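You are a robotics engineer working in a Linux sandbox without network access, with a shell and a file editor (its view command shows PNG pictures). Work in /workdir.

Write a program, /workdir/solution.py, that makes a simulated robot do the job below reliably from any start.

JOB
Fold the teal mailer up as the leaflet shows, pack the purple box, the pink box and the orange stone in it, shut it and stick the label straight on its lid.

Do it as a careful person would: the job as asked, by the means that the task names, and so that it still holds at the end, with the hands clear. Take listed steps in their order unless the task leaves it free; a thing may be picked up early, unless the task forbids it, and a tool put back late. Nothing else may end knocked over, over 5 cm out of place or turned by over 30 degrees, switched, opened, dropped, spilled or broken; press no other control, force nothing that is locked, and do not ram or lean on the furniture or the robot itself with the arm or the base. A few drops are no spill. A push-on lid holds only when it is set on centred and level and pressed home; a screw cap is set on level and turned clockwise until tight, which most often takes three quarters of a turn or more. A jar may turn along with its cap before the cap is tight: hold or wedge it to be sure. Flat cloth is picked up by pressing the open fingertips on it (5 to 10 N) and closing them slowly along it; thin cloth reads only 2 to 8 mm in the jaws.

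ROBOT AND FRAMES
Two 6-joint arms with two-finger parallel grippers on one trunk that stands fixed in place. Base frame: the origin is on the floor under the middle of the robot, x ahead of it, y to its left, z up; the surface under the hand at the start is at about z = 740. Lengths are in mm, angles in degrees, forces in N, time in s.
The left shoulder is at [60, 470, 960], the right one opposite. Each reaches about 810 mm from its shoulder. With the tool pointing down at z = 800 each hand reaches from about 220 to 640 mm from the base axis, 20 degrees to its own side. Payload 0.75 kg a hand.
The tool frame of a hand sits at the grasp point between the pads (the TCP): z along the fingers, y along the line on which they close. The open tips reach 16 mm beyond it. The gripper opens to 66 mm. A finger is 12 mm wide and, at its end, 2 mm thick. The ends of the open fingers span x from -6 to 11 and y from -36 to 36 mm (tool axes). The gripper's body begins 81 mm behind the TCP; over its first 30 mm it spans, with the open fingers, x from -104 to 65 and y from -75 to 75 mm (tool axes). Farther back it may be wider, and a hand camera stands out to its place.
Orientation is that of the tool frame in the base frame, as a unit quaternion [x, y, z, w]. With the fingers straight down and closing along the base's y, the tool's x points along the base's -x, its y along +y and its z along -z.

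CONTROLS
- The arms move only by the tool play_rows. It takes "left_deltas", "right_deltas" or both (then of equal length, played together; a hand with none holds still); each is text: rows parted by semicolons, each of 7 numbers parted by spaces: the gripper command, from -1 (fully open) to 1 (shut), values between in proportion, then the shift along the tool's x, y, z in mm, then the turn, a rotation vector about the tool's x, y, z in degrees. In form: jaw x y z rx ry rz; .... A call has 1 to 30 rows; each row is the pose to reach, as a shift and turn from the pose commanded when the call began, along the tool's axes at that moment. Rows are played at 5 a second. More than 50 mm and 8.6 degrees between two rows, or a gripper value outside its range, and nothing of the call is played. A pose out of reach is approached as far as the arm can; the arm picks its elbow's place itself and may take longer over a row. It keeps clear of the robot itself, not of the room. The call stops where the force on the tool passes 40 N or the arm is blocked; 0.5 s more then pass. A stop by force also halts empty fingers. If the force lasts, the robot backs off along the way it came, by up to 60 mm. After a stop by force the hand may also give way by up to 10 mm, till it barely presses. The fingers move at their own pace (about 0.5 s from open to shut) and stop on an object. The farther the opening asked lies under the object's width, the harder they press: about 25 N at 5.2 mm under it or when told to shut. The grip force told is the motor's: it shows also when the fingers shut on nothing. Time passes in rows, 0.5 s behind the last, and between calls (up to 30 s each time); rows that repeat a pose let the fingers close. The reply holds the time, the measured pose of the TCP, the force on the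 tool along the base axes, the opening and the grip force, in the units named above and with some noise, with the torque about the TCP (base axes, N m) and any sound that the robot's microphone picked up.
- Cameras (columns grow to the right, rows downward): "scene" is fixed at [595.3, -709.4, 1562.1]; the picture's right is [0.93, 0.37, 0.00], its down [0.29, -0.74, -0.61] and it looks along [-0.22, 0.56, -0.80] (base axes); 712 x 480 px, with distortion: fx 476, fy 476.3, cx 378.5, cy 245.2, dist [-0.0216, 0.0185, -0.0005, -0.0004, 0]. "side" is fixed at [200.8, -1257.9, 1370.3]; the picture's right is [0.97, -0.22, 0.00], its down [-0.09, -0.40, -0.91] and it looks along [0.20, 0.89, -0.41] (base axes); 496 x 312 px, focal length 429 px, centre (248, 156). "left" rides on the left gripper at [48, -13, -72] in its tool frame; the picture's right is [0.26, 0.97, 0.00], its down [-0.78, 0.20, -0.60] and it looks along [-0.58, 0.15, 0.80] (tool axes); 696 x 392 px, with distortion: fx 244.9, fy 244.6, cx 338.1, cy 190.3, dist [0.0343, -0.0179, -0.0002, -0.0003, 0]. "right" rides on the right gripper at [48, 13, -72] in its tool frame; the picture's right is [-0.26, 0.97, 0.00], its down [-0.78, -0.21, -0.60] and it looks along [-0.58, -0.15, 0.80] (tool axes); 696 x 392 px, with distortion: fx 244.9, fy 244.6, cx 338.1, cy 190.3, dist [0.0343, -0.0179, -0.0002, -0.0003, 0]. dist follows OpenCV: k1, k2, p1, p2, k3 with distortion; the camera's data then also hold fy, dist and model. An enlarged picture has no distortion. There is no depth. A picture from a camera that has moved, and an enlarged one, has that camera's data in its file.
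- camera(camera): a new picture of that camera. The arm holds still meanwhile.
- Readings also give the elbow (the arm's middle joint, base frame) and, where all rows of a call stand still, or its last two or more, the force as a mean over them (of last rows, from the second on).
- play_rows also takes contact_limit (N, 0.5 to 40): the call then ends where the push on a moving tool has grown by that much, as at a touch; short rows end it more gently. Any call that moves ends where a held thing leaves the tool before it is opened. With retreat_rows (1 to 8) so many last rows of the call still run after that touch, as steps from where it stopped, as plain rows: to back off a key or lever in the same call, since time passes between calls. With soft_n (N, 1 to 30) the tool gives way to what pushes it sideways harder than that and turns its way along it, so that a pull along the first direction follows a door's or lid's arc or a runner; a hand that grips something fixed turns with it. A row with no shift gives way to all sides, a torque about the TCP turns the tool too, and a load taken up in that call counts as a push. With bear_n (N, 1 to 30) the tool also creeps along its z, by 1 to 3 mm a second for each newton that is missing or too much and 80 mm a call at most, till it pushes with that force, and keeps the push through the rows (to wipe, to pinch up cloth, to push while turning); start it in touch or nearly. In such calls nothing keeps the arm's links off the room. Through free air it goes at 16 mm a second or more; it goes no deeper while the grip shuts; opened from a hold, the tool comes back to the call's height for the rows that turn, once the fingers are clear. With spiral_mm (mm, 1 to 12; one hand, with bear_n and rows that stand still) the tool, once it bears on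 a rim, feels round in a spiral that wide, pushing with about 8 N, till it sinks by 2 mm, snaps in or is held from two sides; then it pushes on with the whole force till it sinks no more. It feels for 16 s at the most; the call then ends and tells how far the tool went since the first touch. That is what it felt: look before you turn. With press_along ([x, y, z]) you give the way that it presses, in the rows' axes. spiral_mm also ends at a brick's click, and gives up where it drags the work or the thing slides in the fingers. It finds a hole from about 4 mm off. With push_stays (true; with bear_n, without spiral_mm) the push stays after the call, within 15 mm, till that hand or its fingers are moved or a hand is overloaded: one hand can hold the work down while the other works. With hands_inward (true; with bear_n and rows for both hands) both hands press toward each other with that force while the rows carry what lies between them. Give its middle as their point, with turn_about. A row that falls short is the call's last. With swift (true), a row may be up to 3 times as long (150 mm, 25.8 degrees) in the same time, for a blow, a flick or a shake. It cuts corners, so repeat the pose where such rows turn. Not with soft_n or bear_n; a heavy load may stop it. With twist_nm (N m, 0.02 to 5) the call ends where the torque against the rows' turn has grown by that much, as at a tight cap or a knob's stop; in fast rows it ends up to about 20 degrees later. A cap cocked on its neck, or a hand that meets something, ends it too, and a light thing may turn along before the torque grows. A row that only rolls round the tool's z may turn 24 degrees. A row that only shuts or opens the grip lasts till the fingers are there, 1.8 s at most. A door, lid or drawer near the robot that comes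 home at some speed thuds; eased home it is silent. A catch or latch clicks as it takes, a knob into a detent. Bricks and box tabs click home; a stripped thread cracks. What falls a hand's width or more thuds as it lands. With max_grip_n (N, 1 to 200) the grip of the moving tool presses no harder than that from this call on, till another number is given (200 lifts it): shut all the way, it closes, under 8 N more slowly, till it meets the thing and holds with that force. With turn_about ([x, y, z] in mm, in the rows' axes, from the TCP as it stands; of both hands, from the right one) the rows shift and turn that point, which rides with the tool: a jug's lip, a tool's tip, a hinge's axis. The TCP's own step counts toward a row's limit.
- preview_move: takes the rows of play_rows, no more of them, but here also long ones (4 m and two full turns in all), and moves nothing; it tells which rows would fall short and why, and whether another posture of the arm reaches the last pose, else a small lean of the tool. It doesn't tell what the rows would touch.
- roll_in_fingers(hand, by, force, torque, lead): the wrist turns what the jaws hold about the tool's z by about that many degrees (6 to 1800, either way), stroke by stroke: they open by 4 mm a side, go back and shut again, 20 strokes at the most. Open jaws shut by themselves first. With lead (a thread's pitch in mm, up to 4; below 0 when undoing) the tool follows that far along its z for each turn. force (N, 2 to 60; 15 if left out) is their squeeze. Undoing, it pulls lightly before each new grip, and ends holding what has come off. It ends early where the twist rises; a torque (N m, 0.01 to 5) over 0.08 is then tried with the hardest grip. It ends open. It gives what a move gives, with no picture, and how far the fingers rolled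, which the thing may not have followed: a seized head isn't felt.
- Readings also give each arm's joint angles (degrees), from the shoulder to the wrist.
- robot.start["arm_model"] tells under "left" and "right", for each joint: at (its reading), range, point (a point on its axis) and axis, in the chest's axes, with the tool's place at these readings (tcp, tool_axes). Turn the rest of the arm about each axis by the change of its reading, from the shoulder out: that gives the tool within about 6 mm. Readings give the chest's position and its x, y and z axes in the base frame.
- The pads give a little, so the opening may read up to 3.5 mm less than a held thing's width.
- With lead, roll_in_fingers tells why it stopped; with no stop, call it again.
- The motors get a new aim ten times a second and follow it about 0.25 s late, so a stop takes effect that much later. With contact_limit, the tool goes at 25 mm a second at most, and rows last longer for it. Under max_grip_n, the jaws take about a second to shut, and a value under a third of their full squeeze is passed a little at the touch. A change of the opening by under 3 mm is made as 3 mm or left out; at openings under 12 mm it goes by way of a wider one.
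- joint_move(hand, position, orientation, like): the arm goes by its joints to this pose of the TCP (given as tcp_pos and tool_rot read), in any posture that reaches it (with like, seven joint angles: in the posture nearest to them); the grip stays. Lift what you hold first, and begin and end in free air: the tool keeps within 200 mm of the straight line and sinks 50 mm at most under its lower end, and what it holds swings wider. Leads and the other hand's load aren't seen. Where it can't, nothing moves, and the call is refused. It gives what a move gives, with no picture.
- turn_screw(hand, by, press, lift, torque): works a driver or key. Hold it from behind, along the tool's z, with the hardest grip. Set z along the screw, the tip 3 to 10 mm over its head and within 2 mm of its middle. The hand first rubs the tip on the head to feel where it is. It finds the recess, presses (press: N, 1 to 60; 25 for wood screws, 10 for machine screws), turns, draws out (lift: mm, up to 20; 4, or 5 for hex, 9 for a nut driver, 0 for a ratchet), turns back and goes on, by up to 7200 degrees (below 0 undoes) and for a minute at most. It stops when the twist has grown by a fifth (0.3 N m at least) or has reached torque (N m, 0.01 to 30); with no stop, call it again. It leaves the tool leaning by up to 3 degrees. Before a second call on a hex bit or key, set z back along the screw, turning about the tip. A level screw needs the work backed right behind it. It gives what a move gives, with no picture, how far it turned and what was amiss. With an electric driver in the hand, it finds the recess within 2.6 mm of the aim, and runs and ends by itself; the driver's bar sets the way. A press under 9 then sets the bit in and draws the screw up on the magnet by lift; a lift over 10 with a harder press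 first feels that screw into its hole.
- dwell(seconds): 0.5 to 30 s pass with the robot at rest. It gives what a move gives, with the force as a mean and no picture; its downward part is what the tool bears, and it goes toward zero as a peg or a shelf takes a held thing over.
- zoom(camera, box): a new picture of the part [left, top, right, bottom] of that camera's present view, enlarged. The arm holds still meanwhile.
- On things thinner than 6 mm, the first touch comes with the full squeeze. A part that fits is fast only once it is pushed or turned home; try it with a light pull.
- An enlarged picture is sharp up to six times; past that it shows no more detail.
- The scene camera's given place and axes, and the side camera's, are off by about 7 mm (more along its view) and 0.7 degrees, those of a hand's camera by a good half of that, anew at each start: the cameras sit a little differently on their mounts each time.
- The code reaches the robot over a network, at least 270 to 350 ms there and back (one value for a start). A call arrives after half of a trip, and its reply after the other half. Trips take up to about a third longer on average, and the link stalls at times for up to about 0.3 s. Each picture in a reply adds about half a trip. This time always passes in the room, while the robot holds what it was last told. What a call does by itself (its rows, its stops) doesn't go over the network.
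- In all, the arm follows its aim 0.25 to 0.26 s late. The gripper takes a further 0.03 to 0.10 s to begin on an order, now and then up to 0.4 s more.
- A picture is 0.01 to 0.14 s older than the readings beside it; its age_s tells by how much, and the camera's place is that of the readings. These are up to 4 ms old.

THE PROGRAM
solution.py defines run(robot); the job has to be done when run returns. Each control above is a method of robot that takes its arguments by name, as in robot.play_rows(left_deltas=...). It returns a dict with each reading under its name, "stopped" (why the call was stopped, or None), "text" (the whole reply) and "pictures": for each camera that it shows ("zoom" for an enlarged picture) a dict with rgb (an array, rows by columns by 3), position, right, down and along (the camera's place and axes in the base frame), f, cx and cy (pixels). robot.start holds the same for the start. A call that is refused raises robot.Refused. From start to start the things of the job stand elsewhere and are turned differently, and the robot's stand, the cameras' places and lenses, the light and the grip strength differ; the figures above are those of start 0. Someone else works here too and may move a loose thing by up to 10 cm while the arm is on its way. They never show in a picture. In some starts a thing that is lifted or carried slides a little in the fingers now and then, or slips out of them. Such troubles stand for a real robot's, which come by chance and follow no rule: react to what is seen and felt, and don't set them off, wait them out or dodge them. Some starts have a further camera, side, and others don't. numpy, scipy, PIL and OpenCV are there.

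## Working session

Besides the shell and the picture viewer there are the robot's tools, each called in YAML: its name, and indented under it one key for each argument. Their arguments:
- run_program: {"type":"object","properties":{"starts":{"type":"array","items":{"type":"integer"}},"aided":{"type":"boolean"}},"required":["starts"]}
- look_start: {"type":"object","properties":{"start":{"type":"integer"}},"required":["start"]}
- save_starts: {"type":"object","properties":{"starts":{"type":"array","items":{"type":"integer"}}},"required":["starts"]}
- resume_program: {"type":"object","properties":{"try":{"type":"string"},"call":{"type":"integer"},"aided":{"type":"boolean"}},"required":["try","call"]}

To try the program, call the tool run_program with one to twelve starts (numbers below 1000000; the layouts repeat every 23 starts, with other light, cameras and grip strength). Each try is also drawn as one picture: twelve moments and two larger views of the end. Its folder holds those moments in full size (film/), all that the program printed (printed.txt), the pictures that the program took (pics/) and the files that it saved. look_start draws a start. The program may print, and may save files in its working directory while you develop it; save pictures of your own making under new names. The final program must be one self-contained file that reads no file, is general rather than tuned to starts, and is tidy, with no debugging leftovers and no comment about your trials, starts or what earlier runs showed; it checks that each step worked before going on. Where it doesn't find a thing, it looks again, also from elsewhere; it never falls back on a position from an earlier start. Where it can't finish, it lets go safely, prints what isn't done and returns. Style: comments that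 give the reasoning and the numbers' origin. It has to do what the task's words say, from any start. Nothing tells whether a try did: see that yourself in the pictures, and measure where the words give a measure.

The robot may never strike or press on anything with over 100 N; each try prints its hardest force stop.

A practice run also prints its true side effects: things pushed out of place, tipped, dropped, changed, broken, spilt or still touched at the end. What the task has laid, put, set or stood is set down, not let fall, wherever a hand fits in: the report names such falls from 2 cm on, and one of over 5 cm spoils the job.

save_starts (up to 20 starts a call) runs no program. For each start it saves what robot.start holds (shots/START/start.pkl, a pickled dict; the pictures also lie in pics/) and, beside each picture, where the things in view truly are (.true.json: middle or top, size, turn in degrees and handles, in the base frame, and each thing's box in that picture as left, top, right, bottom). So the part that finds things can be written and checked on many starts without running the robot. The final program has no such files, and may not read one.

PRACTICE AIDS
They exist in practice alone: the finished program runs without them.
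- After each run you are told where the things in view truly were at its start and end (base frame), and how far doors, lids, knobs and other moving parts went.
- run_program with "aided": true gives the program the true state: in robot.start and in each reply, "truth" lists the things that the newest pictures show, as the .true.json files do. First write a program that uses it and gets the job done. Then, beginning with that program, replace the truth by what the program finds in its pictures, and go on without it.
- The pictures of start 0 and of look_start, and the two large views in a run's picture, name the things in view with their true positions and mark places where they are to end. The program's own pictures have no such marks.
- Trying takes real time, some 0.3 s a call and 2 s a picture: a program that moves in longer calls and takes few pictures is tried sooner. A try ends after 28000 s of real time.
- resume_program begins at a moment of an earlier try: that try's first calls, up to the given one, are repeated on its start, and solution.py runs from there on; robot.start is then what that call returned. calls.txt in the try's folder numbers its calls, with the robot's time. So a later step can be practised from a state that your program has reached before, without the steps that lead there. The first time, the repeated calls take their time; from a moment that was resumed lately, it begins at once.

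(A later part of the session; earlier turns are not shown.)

```bash
cd /workdir; ls; wc -l src/*.py; cat x.py; cat src/a_base.py
```

```text
L
build.py
dev
dry.py
lay.py
m.png
mont.py
off.py
pics
runs
shots
solution.py
src
start0
t.py
t1.py
t10.py
t11.py
t12.py
t13.py
t14.py
t15.py
t2.py
t3.py
t4.py
t5.py
t6.py
t7.py
t8.py
t9.py
truths.pkl
x.py
x2.py
  351 src/a_base.py
  275 src/b_see.py
  150 src/c_cal.py
  184 src/d_shape.py
  255 src/e_fold.py
  109 src/z_dev.py
 1324 total
def run(robot):
    J=restore(Folder,robot,'026_start22/ck_placed.pkl'); retruth(J); true_things(J,22)
    J.rake('right','front'); see(J,'raked','right',front=5)
    J.fold('front',157); see(J,'front','right',front=70)
    save(J,'front')
    for side,tag in (('right','R'),('left','L')):
        J.fold('front ear '+tag,160); see(J,'fear',side,**{'front_ear_'+tag:60})
    for side,tag in (('left','L'),('right','R')):
        J.park(other_side(side)); J.tip_over(side,tag); 
        J.mailer=J.mailer.folded({n+tag:22 for n in ('outer ','back ear ','wing ')}); see(J,'tipped')
    for side,tag in (('right','R'),('left','L')):
        J.fold('back ear '+tag,162); see(J,'ear',side,**{'back_ear_'+tag:60})
    J.park('left'); J.park('right'); see(J,'free')
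    save(J,'flat')
import cv2
import numpy as np
from scipy.optimize import least_squares
from scipy.spatial import ConvexHull
from scipy.spatial.transform import Rotation

TABLE = 740.0
SIDES = ("left", "right")
UP = np.array([0.0, 0.0, 1.0])


class GiveUp(Exception):
    """A step could not be done, even after trying again."""


# ---------------------------------------------------------------- geometry

def vec(*v):
    return np.array(v, float)


def unit(v):
    v = np.asarray(v, float)
    return v / (np.linalg.norm(v) + 1e-12)


def cross(a, b):
    return np.array([a[1] * b[2] - a[2] * b[1], a[2] * b[0] - a[0] * b[2], a[0] * b[1] - a[1] * b[0]])


def sind(a):
    return np.sin(np.radians(a))


def cosd(a):
    return np.cos(np.radians(a))


def wrap(a, period=360.0):
    return (a + period / 2) % period - period / 2


def turned(v):
    """Rotation matrix of a rotation vector in degrees."""
    return cv2.Rodrigues(np.radians(np.asarray(v, float)))[0]


def turn_of(R):
    """Rotation vector, in degrees, of a rotation matrix."""
    return Rotation.from_matrix(R).as_rotvec(degrees=True)


def about_z(a):
    return turned([0, 0, a])


def nearest_rotation(M):
    u, _, v = np.linalg.svd(M)
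    return u @ v


def tool_axes(z, y):
    """Tool orientation with the fingers along z that close as nearly along y as they can."""
    z = unit(z)
    y = unit(np.asarray(y, float) - z * np.dot(y, z))
    return np.column_stack([cross(y, z), y, z])


def jaw_for(opening):
    return float(np.clip(1 - opening / 33.0, -1, 1))


# ---------------------------------------------------------------- arms

TIP = vec(2.3, 0, 16)            # the middle of the fingertips' ends in the tool frame
JOINTS = [0, 1, 3, 4, 5, 6]      # of the seven angles that are read, the third is a dummy

# What lies between the motors' readings and the true hand, and how large it may be (one sigma):
# joint zeros, play taken up by the load, play taken up by the last motion, the arm's foot
# (shift, turn), and the camera's seat on the hand (shift, turn).
ZERO, LOAD_PLAY, MOVE_PLAY, FOOT, SEAT = slice(0, 6), slice(6, 12), slice(12, 18), slice(18, 24), slice(24, 30)
ERROR_SIGMA = vec(1.5, 1.5, 1.5, 2.5, 3, 3, 0.01, 0.01, 0.01, 0.4, 0.4, 0.4, 0.3, 0.1, 0.1, 0.2, 0.2, 0.2,
                  10, 10, 10, 0.3, 0.3, 0.5, 4, 4, 4, 0.4, 0.4, 0.4)


# How hard each joint pushes per radian that it is held off its command (N m), from the force readings.
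STIFFNESS = vec(60, 270, 260, 20, 70, 20)
# A joint comes to rest this many degrees off its command: SAG for each N m of the arm's weight on it, and
# FRICTION, with 0.06 more for each N m, against its last motion. Fitted to readings after free moves.
SAG = vec(0, 0.134, 0.135, 0.7, 0.4, 0)
FRICTION = vec(0.11, 0.3, 0.25, 0.13, 0.22, 0.17)


class Arm:
    """One arm's kinematics, its calibration, and what was last commanded and read."""

    def __init__(self, side, start):
        self.side = side
        self.sign = 1 if side == "left" else -1
        model = start["arm_model"][side]
        chest = np.array(start["chest position"], float)
        self.home = np.array(model["at"], float)[JOINTS]
        self.points = np.array(model["point"], float)[JOINTS] + chest
        self.axes = np.array([unit(a) for a in np.array(model["axis"], float)[JOINTS]])
        self.limits = np.array(model["range"], float)[JOINTS] + [3, -3]
        self.home_tcp = np.array(model["tcp"], float) + chest
        self.home_axes = nearest_rotation(np.array(model["tool_axes"], float).T)
        self.error = np.zeros(30)
        self.way = np.zeros(6)                   # the direction in which each joint last moved
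        self.extra_lead = np.zeros((2, 6))       # learnt on top of sag and friction, moving down and moving up
        self.q = self.home.copy()
        self.take(start)
        self.command = (self.tcp, self.tcp_axes)
        self.q_command = self.q.copy()
        self.q_aim = self.q.copy()
        self.jaw = jaw_for(self.opening)
        self.lens = vec(48.2, -12.8 * self.sign, -72.3)      # the hand camera in the tool frame
        self.lens_axes = nearest_rotation(np.array([[0.2564, -0.7758, -0.5765], [0.9665, 0.2058, 0.153], [0, -0.5965, 0.8026]]))
        if side == "right":
            self.lens_axes = np.diag([1, -1, 1]) @ self.lens_axes @ np.diag([-1, 1, 1])

    def chain(self, q):
        """TCP, tool axes, and each joint's point and axis."""
        R, t = np.eye(3), np.zeros(3)
        points, axes = np.empty((6, 3)), np.empty((6, 3))
        for i in range(6):
            points[i], axes[i] = R @ self.points[i] + t, R @ self.axes[i]
            R = R @ turned(self.axes[i] * (q[i] - self.home[i]))
            t = points[i] - R @ self.points[i]
        return R @ self.home_tcp + t, R @ self.home_axes, points, axes

    def load_signs(self, q):
        """Which way the hand's weight pushes each joint (a soft sign of its torque)."""
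        tcp, R, points, axes = self.chain(q)
        centre = tcp - 110 * R[:, 2] - 10 * R[:, 0]
        return np.tanh((np.cross(centre - points, -UP) * axes).sum(1) / 12)

    def lead(self, q, way):
        """How far the command has to lie beyond the joint angles q, for joints that move this way."""
        tcp, R, points, axes = self.chain(q)
        # Upper arm, forearm and hand: the last joint that carries each, its weight in N, and its middle.
        parts = ((1, 8, (points[1] + points[2]) / 2), (2, 8, (points[2] + points[4]) / 2), (5, 10, tcp - R @ vec(10, 0, 110)))
        torque = sum((np.cross(middle - points, -UP) * axes).sum(1) * weight / 1000 * (np.arange(6) <= last) for last, weight, middle in parts)
        return way * (FRICTION + 0.06 * np.abs(torque)) - SAG * torque + np.where(way > 0, self.extra_lead[1], self.extra_lead[0])

    def true_pose(self, q, error=None, way=None, load=None):
        e = self.error if error is None else error
        way = self.way if way is None else way
        load = self.load_signs(q) if load is None else load
        tcp, R = self.chain(q + e[ZERO] + e[LOAD_PLAY] * load - e[MOVE_PLAY] * way)[:2]
        foot = turned(e[FOOT][3:])
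        return self.points[0] + foot @ (tcp - self.points[0]) + e[FOOT][:3], foot @ R

    def solve(self, tcp, R, q):
        """Joint angles near q at which the readings would give this pose, and the miss in mm."""
        q = np.array(q, float)
        for _ in range(40):
            t, Q, points, axes = self.chain(q)
            miss = np.r_[tcp - t, 200 * cv2.Rodrigues(R @ Q.T)[0].ravel()]
            if np.abs(miss).max() < 0.05:
                break
            J = np.vstack([np.cross(axes, t - points).T, 200 * axes.T])
            step = np.degrees(np.linalg.solve(J.T @ J + 20 * np.eye(6), J.T @ miss))
            before, q = q, np.clip(q + step * min(1, 20 / np.abs(step).max()), *self.limits.T)
            if np.abs(q - before).max() < 0.002:
                break
        return q, float(np.linalg.norm(miss))

    def solve_true(self, tcp, R, q):
        """Readings near q at which the hand truly has this pose."""
        e = self.error
        foot = turned(e[FOOT][3:])
        tcp = self.points[0] + foot.T @ (tcp - e[FOOT][:3] - self.points[0])
        q, miss = self.solve(tcp, foot.T @ R, q + e[ZERO])
        return q - e[ZERO] - e[LOAD_PLAY] * self.load_signs(q), miss

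    def take(self, reply):
        side = self.side
        self.tcp = np.array(reply[side + "_tcp_pos"], float)
        self.tcp_axes = Rotation.from_quat(reply[side + "_tool_rot"]).as_matrix()
        self.force = np.array(reply[side + "_ft_force"], float)
        self.opening = float(reply[side + "_opening"])
        # The pose is read more finely than the joint angles are.
        q = self.solve(self.tcp, self.tcp_axes, np.array(reply[side + "_joint angles"], float)[JOINTS])[0]
        self.way = np.clip(self.way + (q - self.q) / 0.3 * (np.abs(q - self.q) > 0.06), -1, 1)
        self.q = q

    def camera_pose(self, q, error=None, way=None, load=None):
        seat = (self.error if error is None else error)[SEAT]
        tcp, R = self.true_pose(q, error, way, load)
        return tcp + R @ (self.lens + seat[:3]), R @ turned(seat[3:]) @ self.lens_axes

    def tip(self):
        """Where the point between the fingertips truly is, and the tool's axes."""
        tcp, R = self.true_pose(self.q)
        return tcp + R @ TIP, R

    def aim(self):
        """Where the fingertips were last sent."""
        tcp, R = self.true_pose(self.q_aim, way=np.zeros(6))
        return tcp + R @ TIP, R

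    def posture(self, tip, R, q=None):
        return self.solve_true(tip - R @ TIP, R, self.q if q is None else q)

    def postures(self, stations):
        """Joint angles for many stations at once, in closed form, and the room (mm) left to the arm's limits.

        The shoulder, elbow and wrist bend in one upright plane, and the wrist's three axes meet in a point."""
        tcp, R0, (_, shoulder, elbow, _, wrist, _), _ = self.chain(vec(0, 0, 90, 0, 0, 0))
        a, b = np.linalg.norm(elbow - shoulder), np.linalg.norm(wrist - elbow)
        crook = np.arctan2(*(elbow - shoulder)[::2])
        R = np.array([s[1] for s in stations])
        x, y, h = (np.array([s[0] for s in stations]) - R @ (TIP + R0.T @ (tcp - wrist)) - self.error[FOOT][:3] - shoulder).T
        span = np.sqrt(x * x + y * y + h * h)
        bend = np.arccos(np.clip((span ** 2 - a * a - b * b) / (2 * a * b), -1, 1))
        heading, upper = np.arctan2(y, x), np.arctan2(np.hypot(x, y), h) - np.arctan2(b * np.sin(bend), a + b * np.cos(bend))
        forearm = Rotation.from_euler("ZY", np.c_[heading, upper + bend - np.pi / 2])
        hand = (forearm.inv() * Rotation.from_matrix(R @ R0.T)).as_euler("XYX")
        mirror = vec(-self.sign, 1, 1, -self.sign, 1, -self.sign)
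        q = np.degrees(np.c_[heading, upper - crook, bend + crook, hand]) * mirror - self.error[ZERO]
        # A degree at a joint counts as 3 mm. The wrist must stay bent, or its two rolling joints would spin.
        room = 3 * np.minimum(np.minimum(q - self.limits[:, 0], self.limits[:, 1] - q)[:, [0, 1, 3, 4, 5]].min(1), q[:, 4] - 10)
        return q, np.minimum(room, np.minimum(a + b - 4 - span, span - 170))

    def compliance(self, q):
        """How far the tip moves (mm) and the tool turns (degrees) for each newton on the tip."""
        tcp, R, points, axes = self.chain(q)
        lever = np.cross(axes, tcp + R @ TIP - points)
        bend = lever / 1000 / STIFFNESS[:, None]
        return lever.T @ bend, np.degrees(axes.T @ bend)

    def pushing(self, station, force):
        """The station to aim at so that the tips, held back at this one, push with the force."""
        shift, turn = self.compliance(self.posture(*station[:2], self.q_aim)[0])
        return (station[0] + shift @ force, turned(turn @ force) @ station[1]) + tuple(station[2:])


class Rig:
    """The robot, moved in true fingertip poses."""

    def __init__(self, robot):
        self.robot = robot
        self.arms = {side: Arm(side, robot.start) for side in SIDES}
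        self.reply = robot.start

    def call(self, name, **arguments):
        self.reply = getattr(self.robot, name)(**arguments)
        if "left_tcp_pos" in self.reply:
            for arm in self.arms.values():
                arm.take(self.reply)
        return self.reply

    def joint_path(self, arm, stations, step, turn):
        """Joint angles and jaw, row by row, through stations (tip, axes[, jaw]) on straight lines."""
        (tip, R), q, jaw, rows = arm.aim(), arm.q_aim, arm.jaw, []
        for station in stations:
            goal, Q = np.asarray(station[0], float), station[1]
            jaw = station[2] if len(station) > 2 else jaw
            swing = turn_of(R.T @ Q)
            n = max(1, int(np.ceil(max(np.linalg.norm(goal - tip) / step, np.linalg.norm(swing) / turn) - 0.01)))
            for f in np.arange(1, n + 1) / n:
                q, miss = arm.posture(tip + (goal - tip) * f, R @ turned(swing * f), q)
                if miss > 6:
                    raise GiveUp(f"the {arm.side} hand cannot reach {np.round(goal)}")
                rows.append((q, jaw))
            tip, R = goal, Q
        return rows

    def move(self, left=None, right=None, step=30.0, turn=6.0, settle=0, **options):
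        """Lead the fingertips through stations. Returns False where the robot stopped short."""
        paths = {side: self.joint_path(self.arms[side], stations, step, turn)
                 for side, stations in zip(SIDES, (left, right)) if stations}
        done = self.play(paths, **options)
        for _ in range(settle if done else 0):
            off = {side: [path[-1]] for side, path in paths.items() if self.lag(side) > 1.2}
            if not off:
                break
            done = self.play(off, from_reading=True)
        return done

    def lag(self, side):
        arm = self.arms[side]
        return float(np.linalg.norm(arm.tip()[0] - arm.aim()[0]))

    def play(self, paths, from_reading=False, free=True, **options):
        """Play joint paths, leading each joint by what its friction will cost."""
        count = max(len(path) for path in paths.values())
        commands, ways = {}, {}
        for side, path in paths.items():
            arm = self.arms[side]
            path = path + [path[-1]] * (count - len(path))
            last = arm.q - arm.error[MOVE_PLAY] * arm.way if from_reading else arm.q_aim
            lead, way, run = arm.q_command - last, np.zeros(6), np.zeros(6)
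            commands[side] = []
            for q, jaw in path:
                change = q - last
                moving = np.abs(change) > 0.06
                run = np.where(moving, np.where(np.sign(change) == way, run, 0) + np.abs(change), run)
                way = np.where(moving, np.sign(change), way)
                last = np.where(moving, q, last)
                lead = np.where(moving, arm.lead(q, way) + arm.error[MOVE_PLAY] * way, lead)
                commands[side].append((q, last + lead, jaw))
            ways[side] = way * (run > 1.5)
        rows = self.within_limits(commands)
        for first in range(0, len(next(iter(rows.values()))), 30):
            if not self.send({side: r[first:first + 30] for side, r in rows.items()}, options):
                return False
        for side, way in ways.items() if free else ():
            arm = self.arms[side]
            surprise = np.clip(arm.q_command - arm.q - arm.lead(arm.q, way), -0.5, 0.5)
            arm.extra_lead += 0.12 * surprise * np.array([way < 0, way > 0])
        return True

    def within_limits(self, commands):
        """Rows as (aim, command, jaw, TCP, axes), split where a step would pass 50 mm or 8.6 degrees."""
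        rows = {side: [] for side in commands}
        before = {side: (self.arms[side].q_aim, self.arms[side].q_command) + self.arms[side].command for side in commands}
        for k in range(len(next(iter(commands.values())))):
            parts = 1
            for side in commands:
                tcp, R = self.arms[side].chain(commands[side][k][1])[:2]
                parts = max(parts, np.linalg.norm(tcp - before[side][2]) / 44,
                            np.linalg.norm(turn_of(before[side][3].T @ R)) / 7.6)
            parts = int(np.ceil(parts))
            for side in commands:
                aim, command, jaw = commands[side][k]
                old_aim, old, old_tcp, old_R = before[side]
                tcp, R = self.arms[side].chain(command)[:2]
                for f in np.arange(1, parts + 1) / parts:
                    rows[side].append((old_aim + f * (aim - old_aim), old + f * (command - old), jaw,
                                       old_tcp + f * (tcp - old_tcp), old_R @ turned(f * turn_of(old_R.T @ R))))
                before[side] = (aim, command, tcp, R)
        return rows

    def send(self, rows, options):
        texts = {}
        for side, part in rows.items():
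            tcp, R = self.arms[side].command
            texts[side + "_deltas"] = "; ".join(
                " ".join(f"{v:.3f}" for v in np.r_[jaw, R.T @ (p - tcp), turn_of(R.T @ Q)]) for _, _, jaw, p, Q in part)
        reply = self.call("play_rows", **texts, **options)
        short = bool(reply["stopped"]) or "out of reach" in reply["text"]
        for side, part in rows.items():
            arm = self.arms[side]
            arm.q_aim, arm.q_command, arm.jaw = part[-1][:3]
            arm.command = part[-1][3:]
            if short:
                # The robot has set its command back to about where the tool is.
                arm.command, arm.q_command, arm.q_aim = (arm.tcp, arm.tcp_axes), arm.q.copy(), arm.q.copy()
        return not short
```

```bash
cd /workdir; cat src/b_see.py; cat src/c_cal.py
```

```text
# ---------------------------------------------------------------- pictures

class View:
    """A picture with its camera. p and R (right, down, along) are the best known true pose."""

    def __init__(self, picture):
        self.rgb = np.asarray(picture["rgb"])[..., :3]
        self.p = np.array(picture["position"], float)
        self.R = nearest_rotation(np.column_stack([picture["right"], picture["down"], picture["along"]]).astype(float))
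        self.f = vec(picture["f"], picture.get("fy", picture["f"]))
        self.centre = vec(picture["cx"], picture["cy"]) - 0.5
        self.dist = np.array(picture.get("dist", np.zeros(5)), float)
        smooth = cv2.GaussianBlur(self.rgb.astype(np.float32), (0, 0), 0.6)
        red, green, blue = smooth[..., 0], smooth[..., 1], smooth[..., 2]
        # The card has half as much red as green and blue, under any of the lights; greys give 0.
        self.teal = (0.7 * green + 0.3 * blue - red) / (green + red + 30)
        self.bright = smooth.max(2)
        self.red = red

    def project(self, points, p=None, R=None):
        local = (points - (self.p if p is None else p)) @ (self.R if R is None else R)
        depth = np.maximum(local[..., 2], 1e-3)
        x, y = local[..., 0] / depth, local[..., 1] / depth
        k1, k2, p1, p2, k3 = self.dist
        r = np.minimum(x * x + y * y, 3.2)       # beyond the picture's corners the polynomial folds back
        gain = 1 + r * (k1 + r * (k2 + r * k3))
        return np.stack([x * gain + 2 * p1 * x * y + p2 * (r + 2 * x * x),
                         y * gain + p1 * (r + 2 * y * y) + 2 * p2 * x * y], -1) * self.f + self.centre

    def rays(self, pixels):
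        K = np.array([[self.f[0], 0, self.centre[0]], [0, self.f[1], self.centre[1]], [0, 0, 1]])
        flat = cv2.undistortPoints(np.asarray(pixels, float).reshape(-1, 1, 2), K, self.dist)[:, 0]
        return np.c_[flat, np.ones(len(flat))] @ self.R.T

    def on_plane(self, pixels, z):
        rays = self.rays(pixels)
        return self.p + rays * ((z - self.p[2]) / np.minimum(rays[:, 2:], -1e-3))


def sample(image, pixels):
    """Bilinear lookup; NaN outside the picture."""
    pixels = np.clip(pixels, -1e4, 1e4).astype(np.float32)
    shape = pixels.shape[:-1]
    if pixels.size == 0:
        return np.zeros(shape + image.shape[2:], np.float32)
    grid = pixels if pixels.ndim == 3 else pixels.reshape(-1, 1, 2)
    found = cv2.remap(image.astype(np.float32, copy=False), grid, None, cv2.INTER_LINEAR, borderValue=(np.nan,) * 4)
    return found.reshape(shape + image.shape[2:])


# ---------------------------------------------------------------- the mailer

# The blank in its own frame: origin in the middle of the floor panel, X to the right along the
# box, Y towards the lid. Measured on rectified pictures of the flat card, which is 3 mm thick.
CARD = 3.0
HALF_X, HALF_Y, WALL = 93.3, 52.6, 58.0


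def mirrored(half):
    return half + [(-x, y) for x, y in half[::-1] if x]


def panels():
    """name: (parent, a point on its crease, the way from the crease into the panel, outline)."""
    made = {
        "floor": (None, (0, 0), (0, 1), mirrored([(HALF_X, -HALF_Y), (HALF_X, HALF_Y)])),
        "front": ("floor", (0, -HALF_Y), (0, -1), mirrored([(0, -100), (7, -103), (10, -110), (91, -110), (91, -HALF_Y)])),
        "back": ("floor", (0, HALF_Y), (0, 1), mirrored([(91, HALF_Y), (91, 111.5)])),
        "lid": ("back", (0, 110.7), (0, 1), mirrored([(83, 111.5), (83, 213)])),
        "flap": ("lid", (0, 211.7), (0, 1), mirrored([(78, 213), (78, 240), (76, 250), (71, 257.5), (63, 262.5), (54, 264)])),
    }
    ear = [(91, 55), (135, 55), (139.5, 59), (139.5, 93), (114, 108), (91, 108.5)]
    for s, tag in ((-1, "L"), (1, "R")):
        for name, parent, crease, outline in (
                ("front ear", "front", 90.0, [(x, -y) for x, y in ear]),
                ("back ear", "back", 90.0, ear),
                ("wing", "lid", 82.0, [(83, 113), (100, 118.5), (110, 126.5), (120, 139), (132, 157), (132, 189), (83, 205)]),
                ("outer", "floor", HALF_X, [(HALF_X, -54), (152.5, -54), (152.5, 54), (HALF_X, 54)]),
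                ("top", "outer " + tag, 151.3, [(152.5, -50), (158.2, -49.7), (158.2, 49.7), (152.5, 50)]),
                ("inner", "top " + tag, 158.2, [(158.2, -49.7), (215.2, -46.7), (215.2, 46.7), (158.2, 49.7)])):
            made[f"{name} {tag}"] = (parent, (s * crease, 0), (s, 0), [(s * x, y) for x, y in outline])
    return {name: (parent, vec(*at, 0), vec(*way, 0), np.array(outline, float))
            for name, (parent, at, way, outline) in made.items()}


PANELS = panels()


def rim_samples():
    """Points every 4 mm round each panel: panel name, point, outward normal, and whether the edge is cut."""
    found = {}
    for name, (_, _, _, outline) in PANELS.items():
        turn = np.sign(cv2.contourArea(outline.astype(np.float32), True))
        points, normals = [], []
        for a, b in zip(outline, np.roll(outline, -1, 0)):
            length = np.linalg.norm(b - a)
            if length >= 7:
                along = (b - a) / length
                for t in np.linspace(2.5, length - 2.5, max(1, int(length / 4))):
                    points.append(np.r_[a + along * t, 0])
                    normals.append(vec(along[1], -along[0], 0) * turn)
        found[name] = np.array(points), np.array(normals)
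    return found


RIMS = rim_samples()


class Mailer:
    """Where the mailer lies and how far each crease is folded."""

    def __init__(self, x, y, yaw, angles=None):
        self.x, self.y, self.yaw = x, y, yaw
        self.angles = dict(angles or {name: 0.0 for name in PANELS if name != "floor"})

    def copy(self, **changes):
        made = Mailer(self.x, self.y, self.yaw, self.angles)
        made.__dict__.update(changes)
        return made

    def folded(self, angles):
        return Mailer(self.x, self.y, self.yaw, {**self.angles, **angles})

    @property
    def axes(self):
        return about_z(self.yaw)

    def at(self, x, y, z):
        """A point of the box's frame (z above the table) in the robot's frame."""
        return self.axes @ vec(x, y, z) + vec(self.x, self.y, TABLE)

    def local(self, point):
        return (np.asarray(point, float) - vec(self.x, self.y, TABLE)) @ self.axes

    def frames(self):
        """For each panel the rotation and shift that take the flat blank's mid-plane to its place."""
        frames = {"floor": (self.axes, vec(self.x, self.y, TABLE + CARD / 2))}
        for name, (parent, crease, way, _) in PANELS.items():
            if parent:
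                R, t = frames[parent]
                fold = turned(cross(way, UP) * self.angles[name])
                frames[name] = (R @ fold, t + R @ (crease - fold @ crease))
        return frames

    def on(self, name, x, y, z=0.0):
        """Where the blank's point (x, y) on this panel is, z off its mid-plane towards the inner face."""
        R, t = self.frames()[name]
        return R @ vec(x, y, z) + t


def inside(outline, points):
    """Which of the 2D points lie in the polygon."""
    a, b = outline, np.roll(outline, -1, 0)
    x, y = points[:, :1], points[:, 1:2]
    straddles = (a[:, 1] > y) != (b[:, 1] > y)
    with np.errstate(divide="ignore", invalid="ignore"):
        beyond = x < a[:, 0] + (y - a[:, 1]) * (b[:, 0] - a[:, 0]) / (b[:, 1] - a[:, 1])
    return (straddles & beyond).sum(1) % 2 == 1


def card_along(frames, eye, points):
    """How far along the ray from the eye through each point (1 = the point) the first panel lies."""
    first = np.full(len(points), np.inf)
    for name, (R, t) in frames.items():
        origin, rays = (eye - t) @ R, (points - eye) @ R
        outline = PANELS[name][3]
        for face in (-CARD / 2, CARD / 2):
            with np.errstate(divide="ignore", invalid="ignore"):
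                reach = (face - origin[2]) / rays[:, 2]
            hits = origin[:2] + rays[:, :2] * reach[:, None]
            near = np.flatnonzero((reach > 0) & (reach < first) & (hits > outline.min(0)).all(1) & (hits < outline.max(0)).all(1))
            near = near[inside(outline, hits[near])]
            first[near] = reach[near]
    return first


def outline_points(mailer, view, p, R):
    """The points of the card's faces that lie on its outline in this view.

    Returns their panel's name, their place on the blank, their pixels and the outline's normal there."""
    frames = mailer.frames()
    names, spots, points, normals, tangents = [], [], [], [], []
    for name, (Q, t) in frames.items():
        rim, out = RIMS[name]
        rim = rim + UP * CARD / 2 * np.sign((p - t) @ Q[:, 2])
        names += [name] * len(rim)
        spots.append(rim)
        points.append(rim @ Q.T + t)
        normals.append(out @ Q.T)
        tangents.append(np.cross(out, UP) @ Q.T)
    names, spots, points, normals, tangents = np.array(names), *map(np.vstack, (spots, points, normals, tangents))
    pixels = view.project(points, p, R)
    height, width = view.teal.shape
    keep = ((points - p) @ R[:, 2] > 25) & (pixels > 4).all(1) & (pixels < (width - 5, height - 5)).all(1)
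    names, spots, points, normals, tangents, pixels = (a[keep] for a in (names, spots, points, normals, tangents, pixels))
    sight = points - p
    sight /= np.linalg.norm(sight, axis=1)[:, None]
    side = np.cross(tangents, sight)
    side /= np.linalg.norm(side, axis=1)[:, None] + 1e-9
    facing = (side * normals).sum(1)
    side *= np.sign(facing)[:, None]
    keep = (np.abs(facing) > 0.15) & np.isinf(card_along(frames, p, points + 4 * side))
    along = view.project(points + 0.5 * tangents, p, R) - pixels
    across = np.c_[along[:, 1], -along[:, 0]] / (np.linalg.norm(along, axis=1)[:, None] + 1e-9)
    across *= np.sign((across * (view.project(points + 0.5 * side, p, R) - pixels)).sum(1))[:, None]
    return names[keep], spots[keep], pixels[keep], across[keep]


def teal_edges(view, pixels, across, reach):
    """Along each normal the nearest strong step from teal to something that is not the (black) robot."""
    steps = np.arange(-reach - 4, reach + 4.1, 0.5)
    line = pixels[:, None] + across[:, None] * steps[None, :, None]
    teal, red = sample(view.teal, line), sample(view.red, line)
    drop = np.nan_to_num(teal[:, 6:-10] - teal[:, 10:-6])
    clean = (teal[:, 2:-14] > 0.13) & (teal[:, 14:-2] < 0.08) & (red[:, 16:] > 62)
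    rank = np.where(clean, drop * (1 - 0.4 * np.abs(steps[8:-8]) / reach), 0)
    best, rows = rank.argmax(1), np.arange(len(pixels))
    window = np.clip(best[:, None] + np.arange(-3, 4), 0, drop.shape[1] - 1)
    weight = np.maximum(drop[rows[:, None], window], 0) ** 2 + 1e-9
    offset = (weight * steps[8:-8][window]).sum(1) / weight.sum(1)
    return pixels + across * offset[:, None], rank[rows, best] > 0.05


def fit_mailer(mailer, views, loose, camera_sigma, reaches=(24, 14, 8, 5, 3, 3)):
    """Fit the mailer's outline to the views.

    loose maps "x", "y", "yaw" and crease names to how far each may be off (one sigma); each camera may be
    off by camera_sigma (mm, degrees). Returns the fitted mailer, the cameras' poses, and details of the fit."""
    keys = list(loose)
    sigma = np.r_[[loose[k] for k in keys], np.tile(np.repeat(camera_sigma, 3), len(views))]
    x = np.zeros(len(sigma))

    def state(x):
        made = mailer.copy()
        for key, change in zip(keys, x):
            if key in made.angles:
                made.angles[key] += change
            else:
                setattr(made, key, getattr(made, key) + change)
        shifts = x[len(keys):].reshape(-1, 6)
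        return made, [(v.p + d[:3], turned(d[3:]) @ v.R) for v, d in zip(views, shifts)]

    def misses(x, matches):
        made, poses = state(x)
        frames = made.frames()
        out = []
        for view, pose, (groups, spots, target, across) in zip(views, poses, matches):
            points = np.empty_like(spots)
            for name, rows in groups.items():
                points[rows] = spots[rows] @ frames[name][0].T + frames[name][1]
            out.append(((view.project(points, *pose) - target) * across).sum(1))
        return np.concatenate(out)

    for reach in reaches:
        made, poses = state(x)
        matches, expected = [], 0
        for view, pose in zip(views, poses):
            names, spots, pixels, across = outline_points(made, view, *pose)
            target, seen = teal_edges(view, pixels, across, reach)
            expected += int((sample(view.red, pixels + 3 * across) > 62).sum() + (sample(view.teal, pixels + 3 * across) > 0.13).sum())
            groups = {name: np.flatnonzero(names[seen] == name) for name in set(names[seen])}
            matches.append((groups, spots[seen], target[seen], across[seen]))
        scale = max(0.7, reach / 5)
        for _ in range(2):
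            miss = misses(x, matches)
            J = np.column_stack([(misses(x + d, matches) - miss) / 0.02 for d in 0.02 * np.eye(len(x))])
            # Neighbouring points err alike, so a point counts as much as a pixel error of twice the scale.
            weight = 1 / (1 + (miss / scale) ** 2) / (2 * scale) ** 2
            information = (J.T * weight) @ J
            x = x - np.linalg.solve(information + np.diag(sigma ** -2.0), (J.T * weight) @ miss + x / sigma ** 2)
    good = int((np.abs(misses(x, matches)) < 1.5).sum())
    spread = np.sqrt(np.diag(np.linalg.inv(information + np.diag(sigma ** -2.0))))
    return (*state(x), dict(good=good, share=good / max(expected, 1), information=information, spread=dict(zip(keys, spread))))


# ---------------------------------------------------------------- finding the blank, calibrating the arms

def plan_view(view, image, z, cell, x_range=(100, 900), y_range=(-800, 700)):
    """An image laid out on a level plane: rows run along x, columns along y."""
    x, y = np.meshgrid(np.arange(*x_range, cell), np.arange(*y_range, cell), indexing="ij")
    points = np.stack([x, y, np.full(x.shape, z)], -1).astype(float)
    ahead = (points - view.p) @ view.R[:, 2] > 0.45 * np.linalg.norm(points - view.p, axis=-1)
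    return sample(image, np.where(ahead[..., None], view.project(points), -99)), points


def find_blank(views):
    """Search every place and turn for the flat blank. Returns it and the share of it that was matched."""
    cell, half = 5, 60
    evidence = 0
    for view in views:
        teal, points = plan_view(view, view.teal, TABLE + CARD, cell)
        red = plan_view(view, view.red, TABLE + CARD, cell)[0]
        evidence = evidence + np.where(teal > 0.13, 1.0, np.where(red > 75, -1.0, 0.0))
    evidence = np.clip(evidence, -1, 1).astype(np.float32)
    best = (-np.inf, None)
    for yaw in range(0, 360, 4):
        shape = np.zeros((2 * half + 1,) * 2, np.uint8)
        for _, _, _, outline in PANELS.values():
            cv2.fillPoly(shape, [np.round((outline @ about_z(yaw)[:2, :2].T)[:, ::-1] / cell + half).astype(np.int32)], 1)
        template = 2.0 * shape - cv2.dilate(shape, np.ones((9, 9), np.uint8))
        score = cv2.filter2D(evidence, -1, template.astype(np.float32), borderType=cv2.BORDER_CONSTANT)
        at = np.unravel_index(score.argmax(), score.shape)
        if score[at] / shape.sum() > best[0]:
            best = (score[at] / shape.sum(), Mailer(*points[at][:2], wrap(yaw)))
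    return best[1], best[0]


def finger_wire(opening):
    """Points on the outline of the last 25 mm of both fingers, as the hand camera sees them, and points just past them."""
    edges = (((12.4, 12.8, -9), (7.2, 2.2, 16), 7), ((7.2, 0, 16), (-2.5, 0, 16), 3), ((-2.5, 0, 16), (-11.1, 2.3, -9), 7))
    points, beyond = [], []
    for s in (-1, 1):
        for a, b, count in edges:
            a, b = (vec(v[0], s * (v[1] + opening / 2), v[2]) for v in (a, b))
            for f in np.linspace(0.15, 0.85, count) if count > 3 else (0.35, 0.55, 0.75):
                points.append(a + (b - a) * f)
                beyond.append(points[-1] + 0.3 * s * unit(b - a))
    return np.array(points), np.array(beyond)


def camera_seat(arm, views):
    """How far the hand camera sits from its nominal place, from the open fingers' outline in its pictures."""
    view = views[0]
    image = np.mean([v.bright for v in views], 0)       # the fingers stay, the background averages out
    points, beyond = finger_wire(66)

    def pixels(shift):
        return view.project(points - shift, arm.lens, arm.lens_axes)

    along = view.project(beyond, arm.lens, arm.lens_axes) - pixels(0)
    out = np.c_[-along[:, 1], along[:, 0]] / np.linalg.norm(along, axis=1)[:, None]
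    grid = np.stack(np.meshgrid(*[np.arange(-13.0, 14)] * 3), -1).reshape(-1, 1, 3)
    tone = np.log(image + 15)
    contrast = np.clip(sample(tone, pixels(grid) + 2 * out) - sample(tone, pixels(grid) - 2 * out), -0.5, 0.7)
    shift = grid[np.argmax(contrast.mean(1) - 2e-4 * (grid[:, 0] ** 2).sum(1)), 0]
    steps = np.arange(-4, 4.1, 0.25)
    for _ in range(3):
        line = sample(image, pixels(shift)[:, None] + out[:, None] * steps[None, :, None])
        rise = np.maximum(line[:, 8:] - line[:, :-8], 0) ** 4 + 1e-6
        target = pixels(shift) + out * ((rise * steps[4:-4]).sum(1) / rise.sum(1))[:, None]
        shift = least_squares(lambda d: np.r_[((pixels(d) - target) * out).sum(1), 0.05 * d], shift, loss="soft_l1", f_scale=0.4).x
    return shift


class Sighting:
    """A hand camera's pose relative to the mailer, with the arm's readings at that moment."""

    def __init__(self, arm, mailer, pose, information):
        self.side, self.q, self.way, self.load = arm.side, arm.q.copy(), arm.way.copy(), arm.load_signs(arm.q)
        self.p, self.R = mailer.local(pose[0]), mailer.axes.T @ pose[1]
        into = np.kron(np.eye(2), mailer.axes)
        # What the error model leaves unexplained is about 0.7 mm and 0.15 degrees.
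        covariance = np.linalg.inv(into.T @ information @ into + 1e-4 * np.eye(6)) + np.diag([0.5] * 3 + [0.02] * 3)
        self.whiten = np.linalg.cholesky(np.linalg.inv(covariance)).T


def calibrate(arms, mailer, sightings, seats):
    """Fit both arms' errors and the mailer's place to the sightings. Returns the mailer and each sighting's misfit."""
    sigma = {side: ERROR_SIGMA.copy() for side in SIDES}
    prior = {side: np.zeros(30) for side in SIDES}
    for side, seat in seats.items():
        prior[side][SEAT][:3], sigma[side][SEAT][:3] = seat, 0.4

    def misses(side, error, place):
        placed = Mailer(*place)
        out = [(error - prior[side]) / sigma[side]]
        for s in sightings:
            if s.side == side:
                p, R = arms[side].camera_pose(s.q, error, s.way, s.load)
                out.append(s.whiten @ np.r_[placed.local(p) - s.p, np.degrees(cv2.Rodrigues(placed.axes.T @ R @ s.R.T)[0].ravel())])
        return np.concatenate(out)

    x = np.r_[arms["left"].error, arms["right"].error, mailer.x, mailer.y, mailer.yaw]
    for _ in range(4):
        normal, gradient, misfit = np.eye(63) * 1e-4, np.zeros(63), []
        for k, side in enumerate(SIDES):
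            columns = np.r_[30 * k:30 * k + 30, 60:63]
            own = x[columns]
            miss = misses(side, own[:30], own[30:])
            J = np.column_stack([(misses(side, (own + d)[:30], (own + d)[30:]) - miss) / 0.01 for d in 0.01 * np.eye(33)])
            size = np.sqrt((miss[30:].reshape(-1, 6) ** 2).mean(1))
            weight = np.r_[np.ones(30), np.repeat(1 / np.maximum(size / 1.5, 1), 6)]
            normal[np.ix_(columns, columns)] += (J.T * weight) @ J
            gradient[columns] += (J.T * weight) @ miss
            misfit += list(size)
        x = x - np.linalg.solve(normal, gradient)
    arms["left"].error, arms["right"].error = x[:30], x[30:60]
    return mailer.copy(x=x[60], y=x[61], yaw=x[62]), np.array(misfit)


class Eyes(Rig):
    """The robot with its cameras."""

    def __init__(self, robot):
        super().__init__(robot)
        self.fixed = {}          # the fixed cameras' corrected poses
        self.mailer = None

    def look(self, camera, box=None):
        if box is None:
            view = View(self.call("camera", camera=camera)["pictures"][camera])
        else:
            view = View(self.call("zoom", camera=camera, box=[int(v) for v in box])["pictures"]["zoom"])
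        if camera in SIDES:
            view.p, view.R = self.arms[camera].camera_pose(self.arms[camera].q)
        elif camera in self.fixed:
            view.p, view.R = self.fixed[camera]
        return view

    def rest(self, side):
        """The hand's station beside the work, high and out of the cameras' way."""
        return vec(300, 400 * self.arms[side].sign, 1000), tool_axes(-UP, vec(0, 1, 0)), -1

    def sight(self, side, sightings):
        """Take a hand picture of the flat blank and note where it was taken from."""
        arm, view = self.arms[side], self.look(side)
        wide = sum(s.side == side for s in sightings) < 3
        tries = [self.mailer] + ([find_blank([view])[0]] if wide else [])
        fits = [(fit_mailer(m, [view], {}, (12, 4), (40, 28, 20, 14, 8, 5, 3, 3) if wide else (20, 14, 8, 5, 3, 3)), m) for m in tries]
        (_, poses, fit), placed = max(fits, key=lambda f: f[0][2]["good"])
        if fit["good"] >= 60 and fit["share"] > 0.6:
            sightings.append(Sighting(arm, placed, poses[0], fit["information"]))
        return view, fit
```

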